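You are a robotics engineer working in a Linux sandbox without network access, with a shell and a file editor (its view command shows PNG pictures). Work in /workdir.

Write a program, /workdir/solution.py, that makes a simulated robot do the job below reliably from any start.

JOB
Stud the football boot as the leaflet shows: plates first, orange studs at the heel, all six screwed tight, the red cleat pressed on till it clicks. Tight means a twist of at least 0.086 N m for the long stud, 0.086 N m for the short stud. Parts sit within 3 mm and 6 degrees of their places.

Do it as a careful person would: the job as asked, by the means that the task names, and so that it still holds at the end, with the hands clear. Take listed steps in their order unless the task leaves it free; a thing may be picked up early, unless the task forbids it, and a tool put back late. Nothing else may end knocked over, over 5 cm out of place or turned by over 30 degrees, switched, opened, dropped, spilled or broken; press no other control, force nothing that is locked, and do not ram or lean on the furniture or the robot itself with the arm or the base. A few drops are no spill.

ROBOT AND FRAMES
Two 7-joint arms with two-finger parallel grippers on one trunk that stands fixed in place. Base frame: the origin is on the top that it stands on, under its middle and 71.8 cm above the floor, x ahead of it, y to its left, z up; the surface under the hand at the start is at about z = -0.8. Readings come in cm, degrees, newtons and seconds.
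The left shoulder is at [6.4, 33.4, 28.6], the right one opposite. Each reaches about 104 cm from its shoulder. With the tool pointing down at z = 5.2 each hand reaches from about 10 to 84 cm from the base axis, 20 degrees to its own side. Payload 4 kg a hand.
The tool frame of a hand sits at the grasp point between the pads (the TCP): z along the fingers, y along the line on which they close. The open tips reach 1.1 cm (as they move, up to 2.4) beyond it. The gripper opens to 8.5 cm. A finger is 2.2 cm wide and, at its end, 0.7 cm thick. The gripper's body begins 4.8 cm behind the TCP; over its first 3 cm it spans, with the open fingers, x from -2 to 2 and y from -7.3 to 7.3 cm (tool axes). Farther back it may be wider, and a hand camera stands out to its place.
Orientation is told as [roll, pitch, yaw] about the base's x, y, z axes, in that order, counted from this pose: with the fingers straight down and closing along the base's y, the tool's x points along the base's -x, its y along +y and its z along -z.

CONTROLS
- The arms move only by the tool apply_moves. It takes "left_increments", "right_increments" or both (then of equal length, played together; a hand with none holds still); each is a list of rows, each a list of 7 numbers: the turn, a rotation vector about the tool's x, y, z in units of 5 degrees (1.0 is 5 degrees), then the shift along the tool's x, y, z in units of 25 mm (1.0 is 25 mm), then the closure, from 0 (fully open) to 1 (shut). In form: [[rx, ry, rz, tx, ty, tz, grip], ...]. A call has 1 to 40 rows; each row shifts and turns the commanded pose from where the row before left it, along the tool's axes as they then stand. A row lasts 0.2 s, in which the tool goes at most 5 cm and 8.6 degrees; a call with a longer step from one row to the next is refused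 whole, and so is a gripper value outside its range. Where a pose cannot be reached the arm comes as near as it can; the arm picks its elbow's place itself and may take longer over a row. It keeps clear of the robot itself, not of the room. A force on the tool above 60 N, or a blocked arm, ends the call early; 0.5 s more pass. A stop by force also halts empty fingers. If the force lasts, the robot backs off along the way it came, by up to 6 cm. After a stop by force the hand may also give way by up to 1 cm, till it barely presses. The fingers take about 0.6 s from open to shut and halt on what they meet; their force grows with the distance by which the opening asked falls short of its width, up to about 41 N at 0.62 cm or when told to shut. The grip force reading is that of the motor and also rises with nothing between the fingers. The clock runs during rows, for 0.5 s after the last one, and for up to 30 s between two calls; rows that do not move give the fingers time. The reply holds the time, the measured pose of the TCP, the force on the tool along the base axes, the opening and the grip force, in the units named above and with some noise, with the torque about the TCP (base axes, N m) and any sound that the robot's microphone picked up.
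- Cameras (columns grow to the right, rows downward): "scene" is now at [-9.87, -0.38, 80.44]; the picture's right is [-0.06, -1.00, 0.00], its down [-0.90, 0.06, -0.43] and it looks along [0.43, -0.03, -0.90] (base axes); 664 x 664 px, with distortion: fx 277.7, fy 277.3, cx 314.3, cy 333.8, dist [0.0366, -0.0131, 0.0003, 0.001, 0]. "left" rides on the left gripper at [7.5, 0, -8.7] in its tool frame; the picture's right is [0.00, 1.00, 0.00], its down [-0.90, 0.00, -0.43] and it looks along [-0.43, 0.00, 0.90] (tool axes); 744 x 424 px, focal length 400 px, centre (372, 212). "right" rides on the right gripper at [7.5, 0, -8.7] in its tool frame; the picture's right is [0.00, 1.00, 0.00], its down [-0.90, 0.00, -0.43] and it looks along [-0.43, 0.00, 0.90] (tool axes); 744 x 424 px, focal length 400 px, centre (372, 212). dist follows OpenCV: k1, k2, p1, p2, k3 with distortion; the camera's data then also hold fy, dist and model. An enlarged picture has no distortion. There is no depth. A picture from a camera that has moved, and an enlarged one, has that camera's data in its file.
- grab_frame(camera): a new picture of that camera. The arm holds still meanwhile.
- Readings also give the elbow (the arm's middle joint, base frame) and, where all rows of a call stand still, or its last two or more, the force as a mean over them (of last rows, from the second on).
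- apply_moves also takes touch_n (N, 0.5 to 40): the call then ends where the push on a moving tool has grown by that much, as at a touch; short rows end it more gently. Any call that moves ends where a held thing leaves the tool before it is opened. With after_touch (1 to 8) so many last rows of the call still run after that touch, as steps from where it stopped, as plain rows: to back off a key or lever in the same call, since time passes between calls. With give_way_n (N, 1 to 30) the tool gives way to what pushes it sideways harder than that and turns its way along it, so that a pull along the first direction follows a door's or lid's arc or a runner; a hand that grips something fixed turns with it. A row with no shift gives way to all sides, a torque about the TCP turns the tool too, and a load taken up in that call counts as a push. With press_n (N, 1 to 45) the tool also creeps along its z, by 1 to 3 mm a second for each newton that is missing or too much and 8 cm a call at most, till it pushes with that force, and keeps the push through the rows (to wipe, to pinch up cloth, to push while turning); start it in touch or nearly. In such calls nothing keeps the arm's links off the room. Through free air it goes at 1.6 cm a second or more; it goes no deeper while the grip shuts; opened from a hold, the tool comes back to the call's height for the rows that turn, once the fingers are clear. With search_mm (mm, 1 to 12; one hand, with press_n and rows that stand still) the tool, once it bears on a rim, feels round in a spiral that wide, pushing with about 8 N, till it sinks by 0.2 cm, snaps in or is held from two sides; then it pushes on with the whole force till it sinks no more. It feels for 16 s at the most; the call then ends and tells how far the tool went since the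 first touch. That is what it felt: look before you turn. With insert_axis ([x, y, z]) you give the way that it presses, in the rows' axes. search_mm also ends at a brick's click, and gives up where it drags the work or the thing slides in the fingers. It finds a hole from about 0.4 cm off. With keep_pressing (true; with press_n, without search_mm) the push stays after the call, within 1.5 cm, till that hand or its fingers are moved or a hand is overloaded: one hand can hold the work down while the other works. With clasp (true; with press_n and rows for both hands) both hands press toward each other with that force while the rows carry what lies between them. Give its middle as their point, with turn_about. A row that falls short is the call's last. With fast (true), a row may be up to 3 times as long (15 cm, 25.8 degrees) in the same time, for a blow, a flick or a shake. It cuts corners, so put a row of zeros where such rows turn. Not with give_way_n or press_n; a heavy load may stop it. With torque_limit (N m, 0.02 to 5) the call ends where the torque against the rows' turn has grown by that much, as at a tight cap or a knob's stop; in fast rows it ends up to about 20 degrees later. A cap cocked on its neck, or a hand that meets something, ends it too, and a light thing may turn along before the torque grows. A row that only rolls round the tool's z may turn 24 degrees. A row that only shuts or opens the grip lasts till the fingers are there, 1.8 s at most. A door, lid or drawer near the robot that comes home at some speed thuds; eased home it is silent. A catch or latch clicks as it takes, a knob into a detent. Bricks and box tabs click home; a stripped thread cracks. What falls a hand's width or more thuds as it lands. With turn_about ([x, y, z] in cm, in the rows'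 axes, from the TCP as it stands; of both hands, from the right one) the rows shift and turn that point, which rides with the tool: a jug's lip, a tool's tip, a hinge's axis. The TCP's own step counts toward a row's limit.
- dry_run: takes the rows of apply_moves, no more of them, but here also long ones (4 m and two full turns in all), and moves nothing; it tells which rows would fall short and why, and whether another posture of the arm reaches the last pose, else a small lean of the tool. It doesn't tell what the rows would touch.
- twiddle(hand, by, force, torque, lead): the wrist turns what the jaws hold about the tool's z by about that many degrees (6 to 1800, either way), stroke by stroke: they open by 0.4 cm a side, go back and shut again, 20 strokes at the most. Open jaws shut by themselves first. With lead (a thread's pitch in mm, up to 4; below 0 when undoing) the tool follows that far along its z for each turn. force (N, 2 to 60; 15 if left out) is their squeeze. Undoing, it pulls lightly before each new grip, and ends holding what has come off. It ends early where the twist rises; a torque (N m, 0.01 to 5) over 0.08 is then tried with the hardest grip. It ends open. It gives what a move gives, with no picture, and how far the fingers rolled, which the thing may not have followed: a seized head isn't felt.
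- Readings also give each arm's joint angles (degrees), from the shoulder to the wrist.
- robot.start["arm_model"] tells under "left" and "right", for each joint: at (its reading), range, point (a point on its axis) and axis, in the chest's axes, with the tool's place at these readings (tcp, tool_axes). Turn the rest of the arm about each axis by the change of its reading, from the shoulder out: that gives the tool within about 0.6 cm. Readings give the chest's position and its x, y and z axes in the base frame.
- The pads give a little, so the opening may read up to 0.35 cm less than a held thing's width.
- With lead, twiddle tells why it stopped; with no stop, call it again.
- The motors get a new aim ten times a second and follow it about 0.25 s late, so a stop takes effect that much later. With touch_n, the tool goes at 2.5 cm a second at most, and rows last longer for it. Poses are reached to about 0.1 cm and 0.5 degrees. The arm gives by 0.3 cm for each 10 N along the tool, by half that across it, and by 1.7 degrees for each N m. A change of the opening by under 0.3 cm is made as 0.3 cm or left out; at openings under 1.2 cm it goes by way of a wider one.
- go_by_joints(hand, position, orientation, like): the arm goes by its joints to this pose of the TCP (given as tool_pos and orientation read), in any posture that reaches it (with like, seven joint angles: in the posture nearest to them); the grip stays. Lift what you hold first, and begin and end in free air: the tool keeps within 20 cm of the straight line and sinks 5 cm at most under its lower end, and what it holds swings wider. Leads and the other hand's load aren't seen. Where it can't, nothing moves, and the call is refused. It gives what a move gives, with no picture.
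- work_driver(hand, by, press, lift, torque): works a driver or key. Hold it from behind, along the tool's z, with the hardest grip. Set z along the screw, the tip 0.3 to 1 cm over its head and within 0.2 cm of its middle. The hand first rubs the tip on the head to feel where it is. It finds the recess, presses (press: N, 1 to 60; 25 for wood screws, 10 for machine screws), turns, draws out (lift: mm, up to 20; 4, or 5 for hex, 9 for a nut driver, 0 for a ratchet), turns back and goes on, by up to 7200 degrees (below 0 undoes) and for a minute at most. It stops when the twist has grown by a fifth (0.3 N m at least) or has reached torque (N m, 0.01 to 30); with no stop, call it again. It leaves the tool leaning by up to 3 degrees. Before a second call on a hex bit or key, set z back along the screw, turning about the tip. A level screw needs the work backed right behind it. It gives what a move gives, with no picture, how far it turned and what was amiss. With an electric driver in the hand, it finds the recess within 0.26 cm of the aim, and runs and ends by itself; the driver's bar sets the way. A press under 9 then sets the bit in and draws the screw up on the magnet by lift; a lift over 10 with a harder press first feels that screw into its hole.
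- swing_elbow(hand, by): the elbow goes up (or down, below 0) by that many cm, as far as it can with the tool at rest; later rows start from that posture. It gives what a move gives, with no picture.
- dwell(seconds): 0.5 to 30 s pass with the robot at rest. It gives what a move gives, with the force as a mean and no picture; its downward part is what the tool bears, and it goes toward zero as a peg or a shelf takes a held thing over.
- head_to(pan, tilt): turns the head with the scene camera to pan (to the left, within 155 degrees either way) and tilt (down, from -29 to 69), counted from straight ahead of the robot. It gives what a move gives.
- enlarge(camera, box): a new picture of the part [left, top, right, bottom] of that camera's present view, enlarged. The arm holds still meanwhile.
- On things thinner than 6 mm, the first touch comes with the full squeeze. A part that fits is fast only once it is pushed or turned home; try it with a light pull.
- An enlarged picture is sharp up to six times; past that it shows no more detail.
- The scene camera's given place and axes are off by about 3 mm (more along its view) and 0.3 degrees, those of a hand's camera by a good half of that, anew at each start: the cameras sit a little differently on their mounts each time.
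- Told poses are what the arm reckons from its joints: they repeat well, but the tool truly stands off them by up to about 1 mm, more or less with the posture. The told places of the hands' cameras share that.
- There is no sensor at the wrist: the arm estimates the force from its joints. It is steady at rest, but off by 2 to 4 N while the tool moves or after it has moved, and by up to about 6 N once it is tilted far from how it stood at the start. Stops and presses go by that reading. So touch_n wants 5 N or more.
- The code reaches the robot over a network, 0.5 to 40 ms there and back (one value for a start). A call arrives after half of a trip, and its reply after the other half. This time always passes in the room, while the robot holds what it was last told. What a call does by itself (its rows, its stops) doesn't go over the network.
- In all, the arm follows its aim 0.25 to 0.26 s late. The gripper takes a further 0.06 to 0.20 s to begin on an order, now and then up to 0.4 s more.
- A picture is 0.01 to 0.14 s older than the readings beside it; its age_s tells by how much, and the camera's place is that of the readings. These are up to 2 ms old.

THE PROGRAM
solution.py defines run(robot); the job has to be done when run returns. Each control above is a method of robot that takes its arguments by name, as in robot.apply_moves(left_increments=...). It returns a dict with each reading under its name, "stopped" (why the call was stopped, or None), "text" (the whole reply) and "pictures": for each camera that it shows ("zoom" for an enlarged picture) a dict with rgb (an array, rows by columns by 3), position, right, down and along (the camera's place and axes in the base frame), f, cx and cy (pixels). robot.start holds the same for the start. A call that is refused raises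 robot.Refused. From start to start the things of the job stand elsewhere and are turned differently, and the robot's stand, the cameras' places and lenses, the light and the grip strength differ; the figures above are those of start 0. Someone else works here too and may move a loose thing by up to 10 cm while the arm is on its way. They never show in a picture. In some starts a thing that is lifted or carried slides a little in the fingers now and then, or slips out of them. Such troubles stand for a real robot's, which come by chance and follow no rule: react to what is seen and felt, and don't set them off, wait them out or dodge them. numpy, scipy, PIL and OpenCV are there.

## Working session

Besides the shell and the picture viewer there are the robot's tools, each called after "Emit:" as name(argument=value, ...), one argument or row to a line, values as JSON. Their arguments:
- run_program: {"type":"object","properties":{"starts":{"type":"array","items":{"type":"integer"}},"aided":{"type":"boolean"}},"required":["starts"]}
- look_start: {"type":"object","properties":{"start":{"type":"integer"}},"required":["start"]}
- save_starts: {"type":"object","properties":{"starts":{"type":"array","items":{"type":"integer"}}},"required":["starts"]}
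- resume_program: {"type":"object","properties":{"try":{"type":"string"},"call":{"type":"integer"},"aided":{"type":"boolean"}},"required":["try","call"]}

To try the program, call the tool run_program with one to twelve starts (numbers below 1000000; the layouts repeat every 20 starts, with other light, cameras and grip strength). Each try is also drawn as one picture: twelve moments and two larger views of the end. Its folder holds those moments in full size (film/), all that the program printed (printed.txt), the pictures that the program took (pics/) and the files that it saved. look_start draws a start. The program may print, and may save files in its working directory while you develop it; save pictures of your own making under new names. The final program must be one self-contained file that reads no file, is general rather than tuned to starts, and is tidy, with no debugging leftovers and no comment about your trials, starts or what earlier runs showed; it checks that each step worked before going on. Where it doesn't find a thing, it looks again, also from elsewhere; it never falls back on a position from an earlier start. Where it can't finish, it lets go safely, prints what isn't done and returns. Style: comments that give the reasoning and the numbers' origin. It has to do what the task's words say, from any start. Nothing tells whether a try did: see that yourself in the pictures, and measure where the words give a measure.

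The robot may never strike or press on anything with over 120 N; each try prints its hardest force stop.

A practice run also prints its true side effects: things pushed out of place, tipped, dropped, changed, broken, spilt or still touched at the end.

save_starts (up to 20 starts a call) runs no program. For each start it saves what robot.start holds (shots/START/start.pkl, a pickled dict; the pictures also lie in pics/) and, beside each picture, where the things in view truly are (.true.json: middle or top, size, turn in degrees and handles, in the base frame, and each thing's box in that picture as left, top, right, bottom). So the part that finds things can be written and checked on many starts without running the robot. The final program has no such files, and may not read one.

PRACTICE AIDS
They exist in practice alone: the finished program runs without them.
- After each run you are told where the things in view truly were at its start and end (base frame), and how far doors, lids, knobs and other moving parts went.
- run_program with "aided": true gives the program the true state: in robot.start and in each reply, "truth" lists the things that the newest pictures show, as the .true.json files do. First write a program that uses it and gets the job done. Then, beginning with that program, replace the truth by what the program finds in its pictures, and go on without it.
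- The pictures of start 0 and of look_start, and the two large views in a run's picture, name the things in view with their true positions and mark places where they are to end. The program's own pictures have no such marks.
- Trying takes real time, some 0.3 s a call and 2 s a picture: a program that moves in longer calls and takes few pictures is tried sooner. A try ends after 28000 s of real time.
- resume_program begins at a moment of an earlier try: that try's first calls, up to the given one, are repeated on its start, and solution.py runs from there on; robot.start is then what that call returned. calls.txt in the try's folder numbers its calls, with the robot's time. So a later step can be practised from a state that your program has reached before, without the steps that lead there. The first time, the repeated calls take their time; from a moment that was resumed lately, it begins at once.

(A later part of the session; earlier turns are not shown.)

View /workdir/pics/a.png

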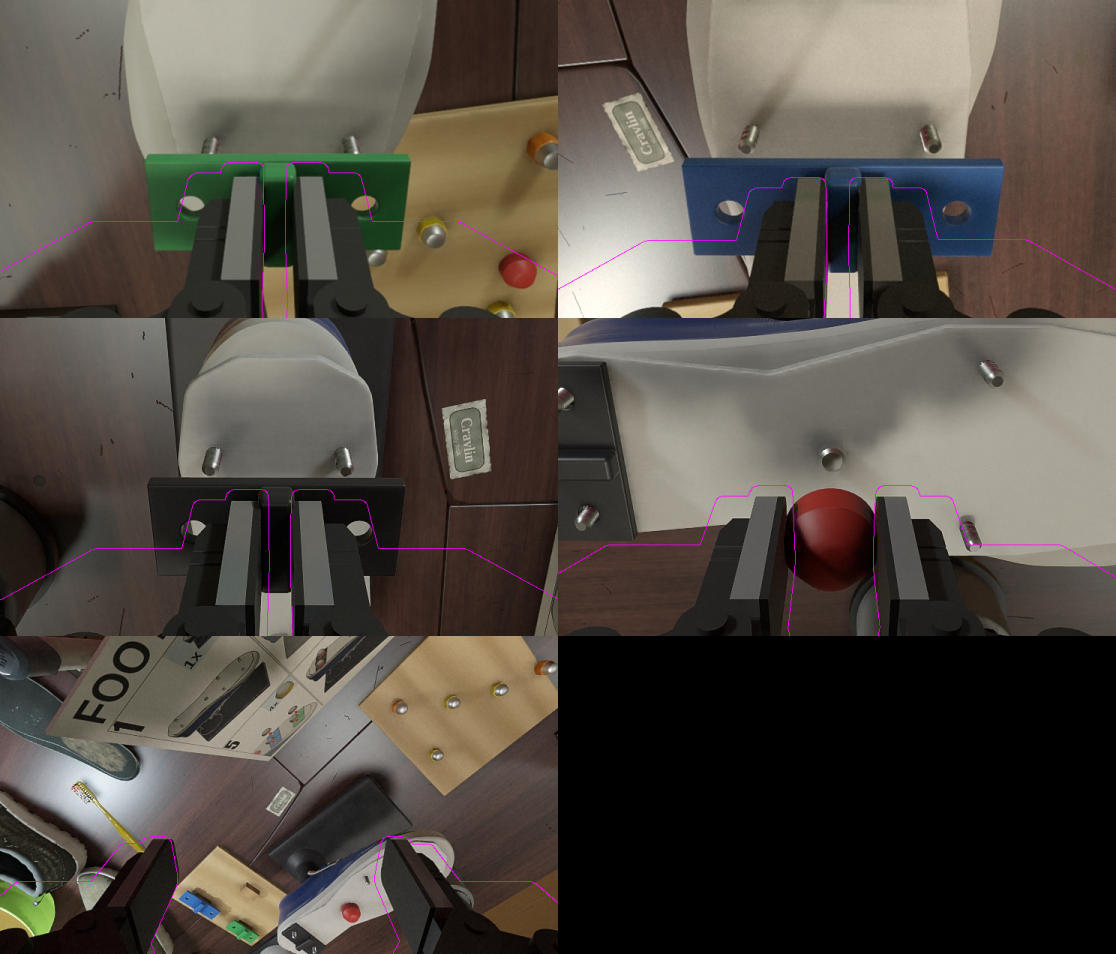

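```bash
cd /workdir && wc -l src/*.py && cat build.sh sub.py && cat src/a_base.py src/b_fit.py
```

```text
  135 src/a_base.py
  286 src/b_fit.py
  223 src/c_hand.py
   84 src/d_things.py
  164 src/e_parts.py
  213 src/f_scene.py
  177 src/g_plan.py
  420 src/h_job.py
   36 src/x_collect.py
   43 src/x_log.py
 1781 total
#!/bin/bash
# build.sh dev [extra python]  |  build.sh final
cd /workdir
if [ "$1" = final ]; then cat src/[a-w]_*.py | grep -v '#DEV$' > solution.py
else (cat src/[a-w]_*.py src/x_log.py; echo "STOP=-1"; echo "$2") > solution.py; fi
python -c "exec(open('solution.py').read())" && wc -l solution.py
def sub(f,a,b):
    import glob
    f=glob.glob('/workdir/src/'+f+'_*.py')[0] if len(f)==1 else f
    s=open(f).read(); assert s.count(a)==1,(f,a,s.count(a)); open(f,'w').write(s.replace(a,b))
def cut(f,a,z,b):
    """replace from a up to (not including) z"""
    import glob
    f=glob.glob('/workdir/src/'+f+'_*.py')[0]
    s=open(f).read(); i=s.index(a); j=s.index(z,i+1) if z else len(s); open(f,'w').write(s[:i]+b+s[j:])
import contextlib
import functools
import itertools

import cv2
import numpy as np
from scipy.optimize import least_squares
from scipy.spatial import ConvexHull
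from scipy.spatial.transform import Rotation

UP = np.array([0.0, 0.0, 1.0])
FINGERS_DOWN = np.diag([-1.0, 1.0, -1.0])


class Trouble(Exception):
    """A step did not work; the message says which."""


# ---------------------------------------------------------------- geometry

def unit(v):
    v = np.asarray(v, float)
    return v / np.linalg.norm(v, axis=-1, keepdims=True)


def turn(axis, degrees):
    return Rotation.from_rotvec(unit(axis) * np.radians(degrees)).as_matrix()


def turn_by(vector):
    """Rotation matrix of a rotation vector in degrees."""
    return cv2.Rodrigues(np.radians(np.asarray(vector, float)))[0]


def turn_between(a, b):
    """Rotation vector (degrees, in a's axes) that takes the axes a to the axes b."""
    return np.degrees(Rotation.from_matrix(a.T @ b).as_rotvec())


def level(heading):
    return np.array([np.cos(np.radians(heading)), np.sin(np.radians(heading)), 0.0])


def heading_of(v):
    return float(np.degrees(np.arctan2(v[1], v[0])))


def wrap(angle, period=360.0):
    return (angle + period / 2) % period - period / 2


def down(yaw):
    """Tool axes with the fingers straight down; the camera looks toward heading yaw."""
    return turn(UP, yaw) @ FINGERS_DOWN


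def at_height(p, z):
    return np.array([p[0], p[1], z])


# ---------------------------------------------------------------- the arms

class Chain:
    """Kinematics of one arm, from robot.start["arm_model"]."""

    def __init__(self, model, chest):
        self.zero = np.array(model["at"], float)
        self.low, self.high = np.array(model["range"], float).T
        self.points = np.array(model["point"], float) + chest
        self.axes = unit(model["axis"])
        self.tcp = np.array(model["tcp"], float) + chest
        self.tool = np.array(model["tool_axes"], float).T

    def forward(self, q):
        """TCP, tool axes, and each joint's point and axis at the angles q."""
        R, t = np.eye(3), np.zeros(3)
        points, axes = np.empty((7, 3)), np.empty((7, 3))
        for i in range(7):
            points[i], axes[i] = R @ self.points[i] + t, R @ self.axes[i]
            step = turn_by(axes[i] * (q[i] - self.zero[i]))
            R, t = step @ R, step @ (t - points[i]) + points[i]
        return R @ self.tcp + t, R @ self.tool, points, axes

    def solve(self, p, R, seed, swivel=0.0):
        """Angles that reach the pose with the third joint at swivel, or None.

        With the third joint at 0 the elbow stands straight above the line from
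        shoulder to wrist, well clear of the head's pole and of the table.
        """
        q = np.array(seed, float)
        q[2] = swivel
        free = [0, 1, 3, 4, 5, 6]
        for _ in range(60):
            tcp, tool, points, axes = self.forward(q)
            miss = np.r_[(p - tcp) / 30, cv2.Rodrigues(R @ tool.T)[0].ravel()]
            if np.abs(miss).max() < 1e-3:
                q = wrap(q)
                return q
            J = np.vstack([np.cross(axes, tcp - points).T / 30, axes.T])[:, free]
            step = np.degrees(np.linalg.solve(J.T @ J + 1e-4 * np.eye(6), J.T @ miss))
            q[free] += step * min(1.0, 25 / np.abs(step).max())
        return None

    def slack(self, q):
        """Degrees to the nearest joint limit."""
        return float(min((q - self.low).min(), (self.high - q).min()))

    def posture(self, p, R):
        """An elbow-up posture for the pose with room to the joint limits, or None."""
        wrist = p - R[:, 2] * np.linalg.norm(self.tcp - self.points[5])
        base = heading_of(wrist - self.points[0]) * self.axes[0][2]
        best, best_worth = None, -np.inf
        seed = [base, 15, 0, 110, 10, 55, 0]
        for swivel in (0, 20, -20, 40, -40):
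            q = self.solve(p, R, seed, swivel)
            if q is None:
                continue
            if swivel == 0:
                seed = q
            flipped = wrap(q * [1, 1, 1, 1, 1, -1, 1] + [0, 0, 0, 0, 180, 0, 180])
            for option in (q, flipped):
                worth = min(self.slack(option), 8) - abs(swivel) / 10 - 3 * (option[5] < 0)
                if self.slack(option) > 1 and worth > best_worth:
                    best, best_worth = option, worth
            if best_worth > 6:
                break
        return best

    def lifted(self, q, p, R, z):
        """The posture that q at the pose turns into as the tool rises straight to z, or None."""
        for height in np.linspace(p[2], z, int(abs(z - p[2]) / 8) + 2)[1:]:
            before, q = q, None if q is None else self.solve(at_height(p, height), R, q, q[2])
            if q is None or self.slack(q) < 1 or np.abs(q - before).max() > 50:
                return None
        return q


# ---------------------------------------------------------------- shapes

def planes_of(solid):
    return np.unique(ConvexHull(solid).equations.round(4), axis=0)


def distance(solids, points):
    """How far at least each point is from the solids, given by their planes; below 0 inside."""
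    return np.min([(points @ planes[:, :3].T + planes[:, 3]).max(1) for planes in solids], axis=0)


class Shape:
    """A thing made of convex solids, with the edges that a camera sees on it.

    holes lists (middle, radius, outward z sign) of round holes in its flat faces. Their rims
    count threefold: they are what has to meet the posts, and tell top from bottom.
    """

    def __init__(self, solids, holes=(), spacing=0.12):
        self.solids = [np.asarray(s, float) for s in solids]
        self.corners = np.vstack(self.solids)
        self.planes, rows = [planes_of(solid) for solid in self.solids], []
        for solid in self.solids:
            hull = ConvexHull(solid)
            for i, (triangle, others) in enumerate(zip(hull.simplices, hull.neighbors)):
                for k, j in enumerate(others):
                    n, m = hull.equations[i, :3], hull.equations[j, :3]
                    if j > i and n @ m < 0.9999:
                        a, b = solid[np.delete(triangle, k)]
                        length = np.linalg.norm(b - a)
                        count = int(length / spacing) + 1
                        rows += [[*(a + (b - a) * (s + 0.5) / count), *unit(b - a), *n, *m,
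                                  length / count] for s in range(count)]
        for middle, radius, sign in holes:
            rows += [[*(middle + radius * level(a)), *level(a + 90), *(sign * UP), 0, 0, 0,
                      3 * radius * np.radians(15)] for a in range(0, 360, 15)]
        rows = np.array(rows)
        # Where two solids meet flush, the seam between them does not show.
        at, n, m = rows[:, 0:3], 0.03 * rows[:, 6:9], 0.03 * rows[:, 9:12]
        one, other, both = (distance(self.planes, at + probe) < -0.005 for probe in (n - m, m - n, n + m))
        rows = rows[~((one | other) & ~both & m.any(1))]
        self.points, self.tangents = rows[:, 0:3], rows[:, 3:6]
        self.sides, self.lengths = (rows[:, 6:9], rows[:, 9:12]), rows[:, 12]
        self.sharp = (self.sides[0] * self.sides[1]).sum(1) < np.cos(np.radians(30))

    def hides(self, points, eye):
        """Which of the points lie inside or behind the shape, seen from the eye."""
        hidden = np.zeros(len(points), bool)
        for planes in self.planes:
            height = points @ planes[:, :3].T + planes[:, 3] + 0.015
            rate = (eye - points) @ planes[:, :3].T + 1e-12
            enters = np.where(rate < 0, -height / rate, 0).max(1).clip(0)
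            leaves = np.where(rate > 0, -height / rate, 1).min(1)
            hidden |= enters < leaves
        return hidden

    def edges(self, eye):
        """Indices of the outline and crease points seen from the eye."""
        first, second = (((eye - self.points) * n).sum(1) > 0 for n in self.sides)
        seen = np.flatnonzero((first != second) | (self.sharp & first))
        return seen[~self.hides(self.points[seen], eye)]


def box(x, y, z):
    return np.array(list(itertools.product(x, y, z)), float)


def surface_points(solid, spacing):
    """The corners of a solid, and points about spacing apart on its faces."""
    points = []
    for triangle in solid[ConvexHull(solid).simplices]:
        n = int(2 * np.linalg.norm(triangle - np.roll(triangle, 1, 0), axis=1).max() / spacing) + 1
        points += [np.array([i, j, n - i - j]) @ triangle / n for i in range(n + 1) for j in range(n + 1 - i)]
    points = np.array(points)
    return np.vstack([solid, points[np.unique(points // spacing, axis=0, return_index=True)[1]]])


def lathe(profile, sides=24):
    """Corners of a turned solid from its (radius, height) pairs."""
    return np.array([r * level(a * 360 / sides) + h * UP for r, h in profile for a in range(sides)])


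# ---------------------------------------------------------------- pictures

class View:
    """A picture with its camera.

    mount corrects the told pose (cm and degrees in the camera's axes); white is the colour
    in which this camera shows a white thing.
    """

    def __init__(self, picture, mount=np.zeros(6), white=np.ones(3)):
        self.rgb, self.white = np.ascontiguousarray(picture["rgb"]), white
        self.f = picture["f"]
        self.centre = np.array([picture["cx"], picture["cy"]]) - 0.5
        u, _, vt = np.linalg.svd(np.c_[picture["right"], picture["down"], picture["along"]])
        self.told = u @ vt, np.array(picture["position"], float)
        self.R, self.eye = self.corrected(mount)
        self.smooth = cv2.GaussianBlur(self.rgb.astype(np.float32), (0, 0), 0.9)
        self.free = np.ones(self.rgb.shape[:2], np.uint8)

    def corrected(self, mount):
        R, eye = self.told
        return R @ turn_by(mount[3:]), eye + R @ mount[:3]

    def pixels(self, local):
        return self.f * local[..., :2] / np.maximum(local[..., 2:], 0.1) + self.centre

    def project(self, points):
        return self.pixels((np.asarray(points) - self.eye) @ self.R)

    def ray(self, pixel):
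        flat = (np.asarray(pixel, float) - self.centre) / self.f
        return unit(flat @ self.R[:, :2].T + self.R[:, 2])

    def on_level(self, pixel, z):
        ray = self.ray(pixel)
        return self.eye + ray * (z - self.eye[2]) / ray[..., 2:]

    def scale(self, point):
        """Pixels per cm at that point."""
        return self.f / max((point - self.eye) @ self.R[:, 2], 0.1)

    def sample(self, image, pixels):
        # OpenCV takes maps of at most 32767 rows, so the pixels are laid out 256 to a row.
        count = pixels.size // 2
        rows = np.resize(pixels.astype(np.float32), (count // 256 + 1, 256, 2))
        out = cv2.remap(image, rows, None, cv2.INTER_LINEAR, borderMode=cv2.BORDER_REPLICATE)
        return out.reshape(-1, *image.shape[2:])[:count].reshape(pixels.shape[:-1] + image.shape[2:])

    def shows(self, pixels, border=3):
        rows, columns = self.free.shape
        inside = ((pixels > border) & (pixels < [columns - border, rows - border])).all(-1)
        return inside & (self.sample(self.free, pixels) > 0)

    def paint(self, image, solids, value=1, rim=0):
        """Fill the solids' outlines, widened by rim pixels."""
        for solid in solids:
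            outline = cv2.convexHull(np.round(self.project(solid) * 8).astype(np.int32))
            cv2.fillConvexPoly(image, outline, value, shift=3)
            if rim >= 1:
                cv2.polylines(image, [outline], True, value, int(2 * rim), shift=3)
        return image

    def coloured(self, colour):
        """Mask of the free pixels that pass colour(log red/green, log green/blue, grey level)."""
        red, green, blue = np.log(self.smooth * (self.white.mean() / self.white) + 8).transpose(2, 0, 1)
        return colour(red - green, green - blue, self.smooth.mean(2)) * self.free


def match_edges(view, shape, R, t, reach):
    """Look across each edge of the shape (posed in the camera's axes) for a step in colour.

    Gives the model points, the edges' normals, the pixels found, and for each point the
    length of edge that it stands for and how clear its step is (0 to 1).
    """
    seen = shape.edges(-R.T @ t)
    here = view.pixels(shape.points[seen] @ R.T + t)
    shown = view.shows(here)
    seen, here = seen[shown], here[shown]
    if len(seen) == 0:
        return None
    points, scale = shape.points[seen], view.f / t[2]
    along = (view.pixels((points + 0.01 * shape.tangents[seen]) @ R.T + t) - here) * 100 + 1e-9
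    length = shape.lengths[seen] * np.linalg.norm(along, axis=1) / scale
    along = unit(along)
    normal = along[:, ::-1] * [1, -1]
    span = max(reach * scale, 2.0)
    offsets = np.arange(-round(span * 2) - 2, round(span * 2) + 3) / 2
    line = here[:, None] + normal[:, None] * offsets[:, None]
    colours = sum(view.sample(view.smooth, line + along[:, None] * s) for s in (-1.2, 0, 1.2)) / 3
    # Dividing by the root of the brightness lets edges in shade count like lit ones.
    step = np.linalg.norm(colours[:, 2:] - colours[:, :-2], axis=2)
    step *= np.sqrt(120 / (colours[:, 1:-1].mean(2) + 20))
    before, middle, after = step[:, :-2], step[:, 1:-1], step[:, 2:]
    peaks = (middle >= before) & (middle > after)
    worth = peaks * np.sqrt(middle) * np.exp(-0.7 * (offsets[2:-2] / span) ** 2)
    pick = np.arange(len(seen)), worth.argmax(1)
    a, b, c = before[pick], middle[pick], after[pick]
    shift = offsets[2:-2][pick[1]] + np.clip(0.25 * (a - c) / (a - 2 * b + c - 1e-6), -0.5, 0.5)
    clear = np.clip((b - 2.0) / 6.0, 0, 1) * peaks[pick]
    return points, normal, here + normal * shift[:, None], length, clear


FIXED = 1e-4    # the spread of a number that a fit is to leave alone


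def fit_edges(sights, x0, spread, reaches):
    """Adjust the numbers x till the shapes' edges lie on the pictures' edges.

    sights lists (view, shape, locate), where locate(x, view) gives the shape's axes and
    origin in that camera's axes. spread tells how far each number may be off x0, reaches
    how far (cm) to look for an edge in each round. Gives x and, for each sight, the share
    of its edges that the picture bears out (nan if none are in the picture).
    """
    x0, spread = np.array(x0, float), np.array(spread, float)
    x = x0.copy()
    for reach in reaches:
        found = [match_edges(view, shape, *locate(x, view), reach) for view, shape, locate in sights]
        used = [(sight, match) for sight, match in zip(sights, found) if match is not None]
        if not used:
            return x, np.full(len(sights), np.nan)

        def misses(x):
            out = []
            for (view, _, locate), (points, normal, pixels, _, _) in used:
                R, t = locate(x, view)
                local = points @ R.T + t
                out.append(((view.pixels(local) - pixels) * normal).sum(1) * local[:, 2] / view.f)
            return out

        # An edge is found to 0.3 mm or a pixel, anew on each stretch three times that long.
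        errors = [max(0.03, locate(x, view)[1][2] / view.f) for (view, _, locate), _ in used]
        trust = np.concatenate([match[3] * match[4] / (3 * error ** 3)
                                for (_, match), error in zip(used, errors)])
        miss = np.concatenate(misses(x))
        J = np.array([(np.concatenate(misses(x + d)) - miss) * 100 for d in np.diag(spread) / 100]).T
        step = np.zeros(len(x))
        for _ in range(5):
            weight = trust / (1 + ((miss + J @ step) / (reach / 3)) ** 2)
            step = -np.linalg.solve(J.T @ (J * weight[:, None]) + np.eye(len(x)),
                                    J.T @ (weight * miss) + (x - x0) / spread)
        x = x + step * spread
    left = iter(misses(x))
    shares = [np.nan if match is None else
              np.average(match[4] * (np.abs(next(left)) < 0.6 * reaches[-1]), weights=match[3] + 1e-9)
              for match in found]
    return x, np.array(shares)


def upright(x, view):
    """For fit_edges: a thing that stands at x[:3], turned to the heading x[3]."""
    return view.R.T @ turn(UP, x[3]), view.R.T @ (x[:3] - view.eye)


def grid(near, span, step):
    """Level places around a point, span cm either way (or span[0] along x, span[1] along y)."""
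    x, y = (np.arange(-half, half + step / 2, step) for half in np.broadcast_to(span, 2))
    return near[:3] + np.stack(np.meshgrid(x, y, [0]), -1).reshape(-1, 3)


def search_edges(view, shape, places, headings, step):
    """Try an upright shape at all the places, which lie step cm apart, and at each heading.

    Gives the place and heading where most of its edges have a parallel edge in the picture.
    """
    near = places.mean(0)
    gx, gy = (cv2.Sobel(view.smooth, cv2.CV_32F, *order, scale=1 / 8) for order in ((1, 0), (0, 1)))
    field = np.dstack([(gx * gx - gy * gy).sum(2), (2 * gx * gy).sum(2), (gx * gx + gy * gy).sum(2)])
    # A slope of 2.5 grey levels a pixel stands out from grain; steeper ones count no more.
    field = field[..., :2] / (field[..., 2:] + 3 * 2.5 ** 2) * view.free[..., None]
    field = cv2.GaussianBlur(field, (0, 0), 0.6 * step * view.scale(near))
    field[[0, -1]] = field[:, [0, -1]] = 0
    local = ((places - view.eye) @ view.R).astype(np.float32)
    best, best_worth = None, -np.inf
    for heading in headings:
        R, t = upright(np.r_[near, heading], view)
        seen = shape.edges(-R.T @ t)
        shown = view.shows(view.pixels(shape.points[seen] @ R.T + t))
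        if shown.any() and np.ptp(places, axis=0).max() < 5:
            seen = seen[shown]
        run = np.cumsum(shape.lengths[seen])
        seen = seen[np.searchsorted(run, np.linspace(0, run[-1], 90, endpoint=False))]
        points = shape.points[seen] @ R.T
        along = view.pixels(points + t + 0.01 * shape.tangents[seen] @ R.T) - view.pixels(points + t)
        twice = 2 * np.arctan2(along[:, 1], along[:, 0])
        found = view.sample(field, view.pixels(local[:, None] + points.astype(np.float32)))
        worth = -found.reshape(len(places), -1) @ np.c_[np.cos(twice), np.sin(twice)].ravel()
        if worth.max() > best_worth:
            best, best_worth = np.r_[places[worth.argmax()], heading], worth.max()
    return best


def locate_upright(view, shape, places, headings, step):
    """Search as above, then fit. Gives place and heading, and the share of edges borne out."""
    x = search_edges(view, shape, places, headings, step)
    x, shares = fit_edges([(view, shape, upright)], x, [1, 1, FIXED, 4], np.array([1.5, 1, 0.7, 0.6]) * step)
    return x, np.nan_to_num(shares[0])


def meeting_point(views, pixels):
    """The point nearest to the rays through one pixel of each view."""
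    across = [np.eye(3) - np.outer(ray, ray) for ray in map(View.ray, views, pixels)]
    return np.linalg.solve(sum(across), sum(a @ view.eye for a, view in zip(across, views)))
```

```bash
cd /workdir && cat src/c_hand.py src/d_things.py
```

```text
# ---------------------------------------------------------------- a hand

WIDE_OPEN = 8.5
TIP = 2.37      # the finger tips reach this far beyond the TCP at openings under 3 cm
CRUISE = 33.0   # at this TCP height the tips clear the leaflet, the tallest thing at 26.5 cm
CAMERA = np.array([7.5, 0, -8.7])


def finger_solids(opening):
    """Pads, their backing and the linkage in the tool's frame, as the cameras show them."""
    h = opening / 2
    pad = np.vstack([box([-x, x], [h, h + 0.7], [z])
                     for x, z in ((0.8, TIP), (1.02, TIP - 0.1), (1.1, TIP - 0.3), (1.1, -1.2))])
    backing = box([-1.1, 1.1], [h, h + 1.4], [1.67, -1.2])
    linkage = np.vstack([box([-1.9, 1.9], [h, h + 2.7], [-1.2]), box([-2, 2], [0, 7], [-6.3, -8.2])])
    return [solid * [1, side, 1] for solid in (pad, backing, linkage) for side in (-1, 1)]


@functools.lru_cache(maxsize=None)
def hand_points(opening):
    """Points all over the hand, up to the wrist; the bulky pieces are taken 0.5 cm larger."""
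    pieces = finger_solids(opening) + [
        lathe([(4.2, -7.5), (4.2, -13)], 12), lathe([(5.2, -13), (6.5, -37)], 12),
        box([-5.7, 0], [-2.5, 2.5], [-8.4, -13]),       # the camera's clamp
        box([0, 11], [-3, 3], [-7.5, -12]),             # the camera
        box([0, 8.7], [-5, 5], [-13.3, -17.5])]         # the arm's own camera housing
    return np.vstack([surface_points(solid, spacing)
                      for solid, spacing in zip(pieces, [0.6] * 2 + [1.0] * 2 + [2.5] * 7)])


class Hand:
    """An arm with its gripper and camera.

    p and R are the measured pose; aim_p and aim_R the commanded one, from which rows go on.
    """

    def __init__(self, robot, name):
        self.robot, self.name = robot, name
        self.chain = Chain(robot.start["arm_model"][name], np.array(robot.start["chest position"]))
        self.foot = at_height(self.chain.points[0], 0)
        self.mount, self.white = np.zeros(6), np.ones(3)
        self.heard = []
        self.read(robot.start)
        self.aim_p, self.aim_R, self.opening = self.p, self.R, WIDE_OPEN

    def read(self, reply):
        def reading(key):
            return np.array(reply[f"{self.name}_{key}"], float)

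        self.p, self.q = reading("tool_pos"), reading("joint angles")
        self.R = Rotation.from_euler("xyz", reading("orientation"), True).as_matrix() @ FINGERS_DOWN
        self.gap, self.squeeze = float(reading("finger_gap")), float(reading("gripper_force"))
        self.force = reading("force")
        self.heard.append(reply["text"])

    def call(self, control, **arguments):
        """Use one of the robot's controls. Tells why it stopped early, if it did."""
        reply = control(**arguments)
        self.read(reply)
        if reply["stopped"]:
            self.aim_p, self.aim_R = self.p, self.R
        return reply["stopped"]

    def bearing(self, p):
        return heading_of(p - self.foot)

    def easy_yaw(self, p, near=None):
        """The yaw at p with the last joint in mid-range, or the nearest to it of near and its opposite."""
        middle = self.bearing(p) + 180
        return middle if near is None else middle + wrap(near - middle, 180)

    def reach(self, p):
        return np.linalg.norm((p - self.foot)[:2])

    def play(self, poses, **options):
        """Go through (place, axes, opening) poses, one to a row."""
        for first in range(0, len(poses), 40):
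            rows = []
            for p, R, opening in poses[first:first + 40]:
                rows.append(np.r_[turn_between(self.aim_R, R) / 5,
                                  self.aim_R.T @ (p - self.aim_p) / 2.5,
                                  np.clip(1 - opening / WIDE_OPEN, 0, 1)].tolist())
                self.aim_p, self.aim_R, self.opening = p, R, opening
            stopped = self.call(self.robot.apply_moves, **{self.name + "_increments": rows}, **options)
            if stopped:
                return stopped
        return None

    def move(self, p, R=None, step=3.0, **options):
        """Go along a straight line. 8 degrees a row stay under the limit of 8.6."""
        whole = turn_between(self.aim_R, self.aim_R if R is None else R)
        count = int(max(np.linalg.norm(p - self.aim_p) / step, np.linalg.norm(whole) / 8)) + 1
        return self.play([(self.aim_p + (p - self.aim_p) * s, self.aim_R @ turn_by(whole * s), self.opening)
                          for s in np.r_[np.arange(1, count + 1) / count, 1]], **options)

    def rise(self, by):
        """Go straight up; a part that drops out of the fingers stops the call but not the rise."""
        goal = self.aim_p + by * UP
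        if self.move(goal):
            self.move(goal)

    def settle(self, p, R):
        """Go to a pose and take out the millimetre that the joints' friction leaves."""
        self.move(p, R, step=1.0)
        for _ in range(5):
            miss = (p - self.p) * [1, 1, 0.6]
            if not 0.03 < np.linalg.norm(miss) < 0.5:
                break
            self.move(self.aim_p + 0.8 * miss)

    def trim(self):
        """Draw the reckoned aim toward the measured pose, so that no error adds up over the job."""
        self.aim_p = self.aim_p + 0.3 * (self.p - self.aim_p)
        self.aim_R = self.aim_R @ turn_by(0.3 * turn_between(self.aim_R, self.R))

    def set_jaws(self, opening):
        self.play([(self.aim_p, self.aim_R, opening)] * 2)

    def feel(self, depth, force=7.0, step=0.15):
        """Go down by up to depth cm; True if something stops the tool on the way.

        The force reading jumps by some newtons when the joints turn round, so a stop
        counts as a touch only when a second push gets no farther.
        """
        goal, R, before = self.aim_p - depth * UP, self.aim_R, np.inf
        for _ in range(6):
            stopped = self.move(goal, R, step, touch_n=force)
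            if not stopped:
                return False
            if "row's line" in stopped:
                self.aim_p, self.aim_R = at_height(goal, self.p[2]), R
            if before - self.p[2] < 0.04:
                break
            before, step = self.p[2], min(step, 0.1)
        return True

    def route(self, start, p, R, goal):
        """Poses on an arc round the arm's foot, turning as an even run of the joints to goal would."""
        q = self.q
        trims = [turn_between(self.chain.forward(a)[1], b) for a, b in ((q, self.aim_R), (goal, R))]
        first, last = (np.array([self.reach(v), self.bearing(v), v[2]]) for v in (start, p))

        def pose(s):
            reach, bearing, z = first + s * (last - first)
            axes = self.chain.forward(q + s * (goal - q))[1] @ turn_by((1 - s) * trims[0] + s * trims[1])
            return self.foot + reach * level(bearing) + z * UP, axes, self.opening

        tenths = [pose(s) for s in np.linspace(0, 1, 11)]
        rows = 10 * max(max(np.linalg.norm(b[0] - a[0]) / 4, np.linalg.norm(turn_between(a[1], b[1])) / 7.5)
                        for a, b in zip(tenths, tenths[1:]))
        # Where a joint has to go faster than 9 degrees a row, the arm helps out by swinging its elbow.
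        count = int(max(rows, np.abs(goal - q).max() / 9)) + 1
        return [pose(s) for s in np.r_[np.arange(1, count + 1) / count, 1]]

    def by_joints(self, p, R, goal):
        """Change the arm's posture; the tool may sink by 5 cm on the way, so it goes higher first."""
        self.rise(max(CRUISE + 5 - self.aim_p[2], 0))
        p = at_height(p, max(p[2], CRUISE + 5))
        angles = Rotation.from_matrix(R @ FINGERS_DOWN).as_euler("xyz", True)
        with contextlib.suppress(self.robot.Refused):
            if not self.call(self.robot.go_by_joints, hand=self.name, position=p.tolist(),
                             orientation=angles.tolist(), like=goal.tolist()):
                self.aim_p, self.aim_R = p, R

    def raise_elbow(self):
        """Rolling the tool makes the elbow creep sideways; swing it back to the top."""
        joints = self.chain.forward(self.q)[2]
        if abs((joints[3] - self.foot) @ level(self.bearing(joints[5]) + 90)) > 6:
            with contextlib.suppress(self.robot.Refused):
                self.call(self.robot.swing_elbow, hand=self.name, by=15)

    def travel(self, p, R, goal):
        """Rise to the height of p, then go across to it through free air, into the posture goal."""
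        if goal is None:
            raise Trouble(f"the {self.name} hand cannot reach {np.round(p, 1)}")
        stuck = False
        for _ in range(3):
            if p[2] - self.aim_p[2] > 0.5:
                self.rise(p[2] - self.aim_p[2])
            self.raise_elbow()
            if stuck or abs(goal[2] - self.q[2]) > 80 or goal[5] * self.q[5] < 0:
                self.by_joints(p, R, goal)
            stopped = self.play(self.route(self.aim_p, p, R, goal))
            if np.linalg.norm(self.p - p) < 1 and np.linalg.norm(turn_between(self.R, R)) < 3:
                return self.trim()
            self.aim_p, self.aim_R, stuck = self.p, self.R, not stopped
        raise Trouble(f"the {self.name} hand did not get to {np.round(p, 1)}")

    def park(self):
        """Wait at the arm's own side, clear of the other arm and of the head camera's view."""
        side = np.sign(self.foot[1])
        place = self.foot + 42 * level(45 * side) + 38 * UP
        if np.linalg.norm(self.aim_p - place) > 1:
            R = down(self.easy_yaw(place))
            self.travel(place, R, self.chain.posture(place, R))

    def look(self, at=None, across=None):
        """A picture from the hand's camera, enlarged to show `across` cm around the point `at`."""
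        if at is None:
            picture = self.robot.grab_frame(camera=self.name)["pictures"][self.name]
        else:
            # The camera's place, axes, focal length and picture size are those of the robot's data.
            x, y, z = self.R.T @ (at - self.p) - CAMERA
            depth = 0.903 * z - 0.43 * x
            middle = 400 * np.array([y, -0.903 * x - 0.43 * z]) / depth + [372, 212]
            half = np.array([372, 212]) * np.clip(400 * across / depth / 424, 1 / 6, 0.95)
            middle = np.clip(middle, half, [744, 424] - half)
            window = np.round(np.r_[middle - half, middle + half]).astype(int).tolist()
            picture = self.robot.enlarge(camera=self.name, box=window)["pictures"]["zoom"]
        view = View(picture, self.mount, self.white)
        # Wide open, the fingers draw back by 1.3 cm.
        back = 1.3 * (self.gap / WIDE_OPEN) ** 3 * self.R[:, 2]
        view.paint(view.free, placed(finger_solids(self.gap), self.R, self.p - back), 0, 0.1 * view.scale(self.p))
        return view


def looking_at(point, yaw, z):
    """Pose at height z from which the camera, 25.5 degrees off the fingers, has the point in its middle."""
    R = down(yaw)
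    eye = point + (z - CAMERA[2] - point[2]) * (UP - 0.477 * level(yaw))
    return eye - R @ CAMERA, R


# ---------------------------------------------------------------- the things, measured in cm

def slab(outline, bottom, top):
    """Corners of a flat solid from the (x, half width) pairs of its outline."""
    return np.array([[x, side * y, z] for x, y in outline for side in (-1, 1) for z in (bottom, top)])


def placed(solids, R, t):
    return [solid @ R.T + t for solid in solids]


# The boot's frame has its origin on the sole at the cleat's peg, and x toward the toe.
SOLE_HEIGHT = 15.05
POST_HEIGHT = 1.1
PEG_HEIGHT = 0.6
PLATE_THICKNESS = 0.3
RIB_HEIGHT = 1.1
SOLE = Shape([
    slab([(-10.5, 0.9), (-9.7, 2.4), (-7.1, 3.05), (-1.7, 2.5), (0, 1)], -0.5, 0),
    slab([(-3, 1), (-1.7, 2.5), (3.5, 3.9), (5.6, 3.9), (10.7, 3.15), (12.55, 1)], -0.5, 0),
    slab([(-11.2, 0.5), (-10.5, 1.9), (-9, 2.8), (-6, 3), (0, 2.95)], -1.1, -0.5),
    slab([(-1, 2.8), (5, 4.35), (8, 4.55), (10.5, 4.1), (12.5, 2.8), (13.7, 0.9)], -1.1, -0.5),
], spacing=0.4)
POST = lathe([(0.25, 0), (0.25, POST_HEIGHT - 0.1), (0.15, POST_HEIGHT)], 16)
PEG = lathe([(0.4, PEG_HEIGHT - 0.14), (0.4, PEG_HEIGHT - 0.09), (0.3, PEG_HEIGHT)], 16)
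# Under the sole: the upper, the stand's column and its base.
BOOT_BODY = [np.vstack([slab([(-11.2, 1.5), (-9, 3), (5, 4.5), (10.5, 4.3), (13.7, 1.8)], -3.5, -0.1),
                        slab([(-10, 2.5), (0, 2.5)], -9, -8)]),
             box([-8.8, -3.2], [-2.8, 2.8], [-SOLE_HEIGHT, -8]),
             box([-9, 11], [-6, 6], [-SOLE_HEIGHT, 1.2 - SOLE_HEIGHT])]
# An A3 sheet that leans back by 29 degrees; the origin is the middle of its foot.
LEAFLET = Shape([[[x, y, z] for x, z in ((0, 0), (14.8, 26.4), (14.9, 26.3)) for y in (-21, 21)]],
                spacing=1.0)
LEAFLET_PRINT = np.array([[x, y, z] for x, z in ((1.1, 2), (14.8, 26.4)) for y in (-21, 21)])
LEAFLET_BODY = np.vstack([LEAFLET.corners, box([19.3], [-21, 21], [0])])
BLOCK_HEIGHT = 1.2      # the plates lie ready on blocks on their board
STUD_BOARD = Shape([box([-10, 10], [-9.5, 9.5], [0, 0.8])], spacing=0.6)
PLATE_BOARD = Shape([box([-10, 10], [-7.5, 7.5], [0, 0.8])], spacing=0.6)


class Kind:
    """A sort of part. Its frame has the origin under its middle, and the jaws close along y.

    The jaws find it `width` wide between the heights in `band`. colour picks its pixels, see
    View.coloured; the limits lie halfway between the parts' colours and those of wood and table.
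    """

    def __init__(self, name, colour, shape, width, band):
        self.name, self.colour, self.shape, self.width, self.band = name, colour, shape, width, band
        self.height = shape.corners[:, 2].max()
        self.radius = np.linalg.norm(shape.corners[:, :2], axis=1).max()


class Plate(Kind):
    """A plate with holes at y = +-half and a rib between them; it belongs at x on the sole."""

    def __init__(self, name, colour, x, half):
        self.x, self.half = x, half
        solids = [box([-1.3, 1.3], [-half - 1, half + 1], [0, PLATE_THICKNESS]),
                  box([-1.3, 1.3], [-0.37, 0.37], [PLATE_THICKNESS, RIB_HEIGHT])]
        holes = [(np.array([0, y, PLATE_THICKNESS]), 0.33, 1) for y in (-half, half)]
        super().__init__(name, colour, Shape(solids, holes), 0.8, (PLATE_THICKNESS, RIB_HEIGHT))


class Stud(Kind):
    """A coloured hexagon with rounded corners under a bare metal cone."""

    def __init__(self, name, colour, collar, height):
        ring = [min(0.9, 0.83 / np.cos(np.radians(wrap(a, 60)))) * level(a)
                for corner in range(30, 360, 60) for a in (corner - 8, corner, corner + 8)]
        solids = [np.vstack([ring, ring + collar * UP]), lathe([(0.8, collar), (0.53, height)])]
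        shape = Shape(solids, [(np.zeros(3), 0.3, -1)], spacing=0.1)
        super().__init__(name, colour, shape, 1.7, (0, collar))


GREEN = Plate("green plate", lambda u, v, grey: (u < -0.22) & (v > 0) & (v < -1.1 * u), 10.0, 2.1)
BLUE = Plate("blue plate", lambda u, v, grey: (u < -0.1) & (v < -0.15), 4.4, 2.7)
BLACK = Plate("black plate", lambda u, v, grey: (abs(u) < 0.09) & (abs(v) < 0.13) & (grey < 135), -7.6, 1.95)
CLEAT = Kind("red cleat", lambda u, v, grey: (u > np.minimum(0.6, 0.95 - grey / 250)) & (v > -0.03) & (v < 0.7 * u - 0.05),
             Shape([lathe([(1.1, 0), (1.1, 0.85), (0.55, 1.6)], 32)], [(np.zeros(3), 0.42, -1)]), 2.16, (0, 0.85))
LONG = Stud("long stud", lambda u, v, grey: (v > 0.5) & (u > 0.2 + 0.14 * v) & (u < 0.45 + 0.3 * v), 1.2, 2.0)
SHORT = Stud("short stud", lambda u, v, grey: (v > 0.38 + u) & (u > 0) & (u < 0.17 + 0.15 * v), 0.84, 1.5)
```

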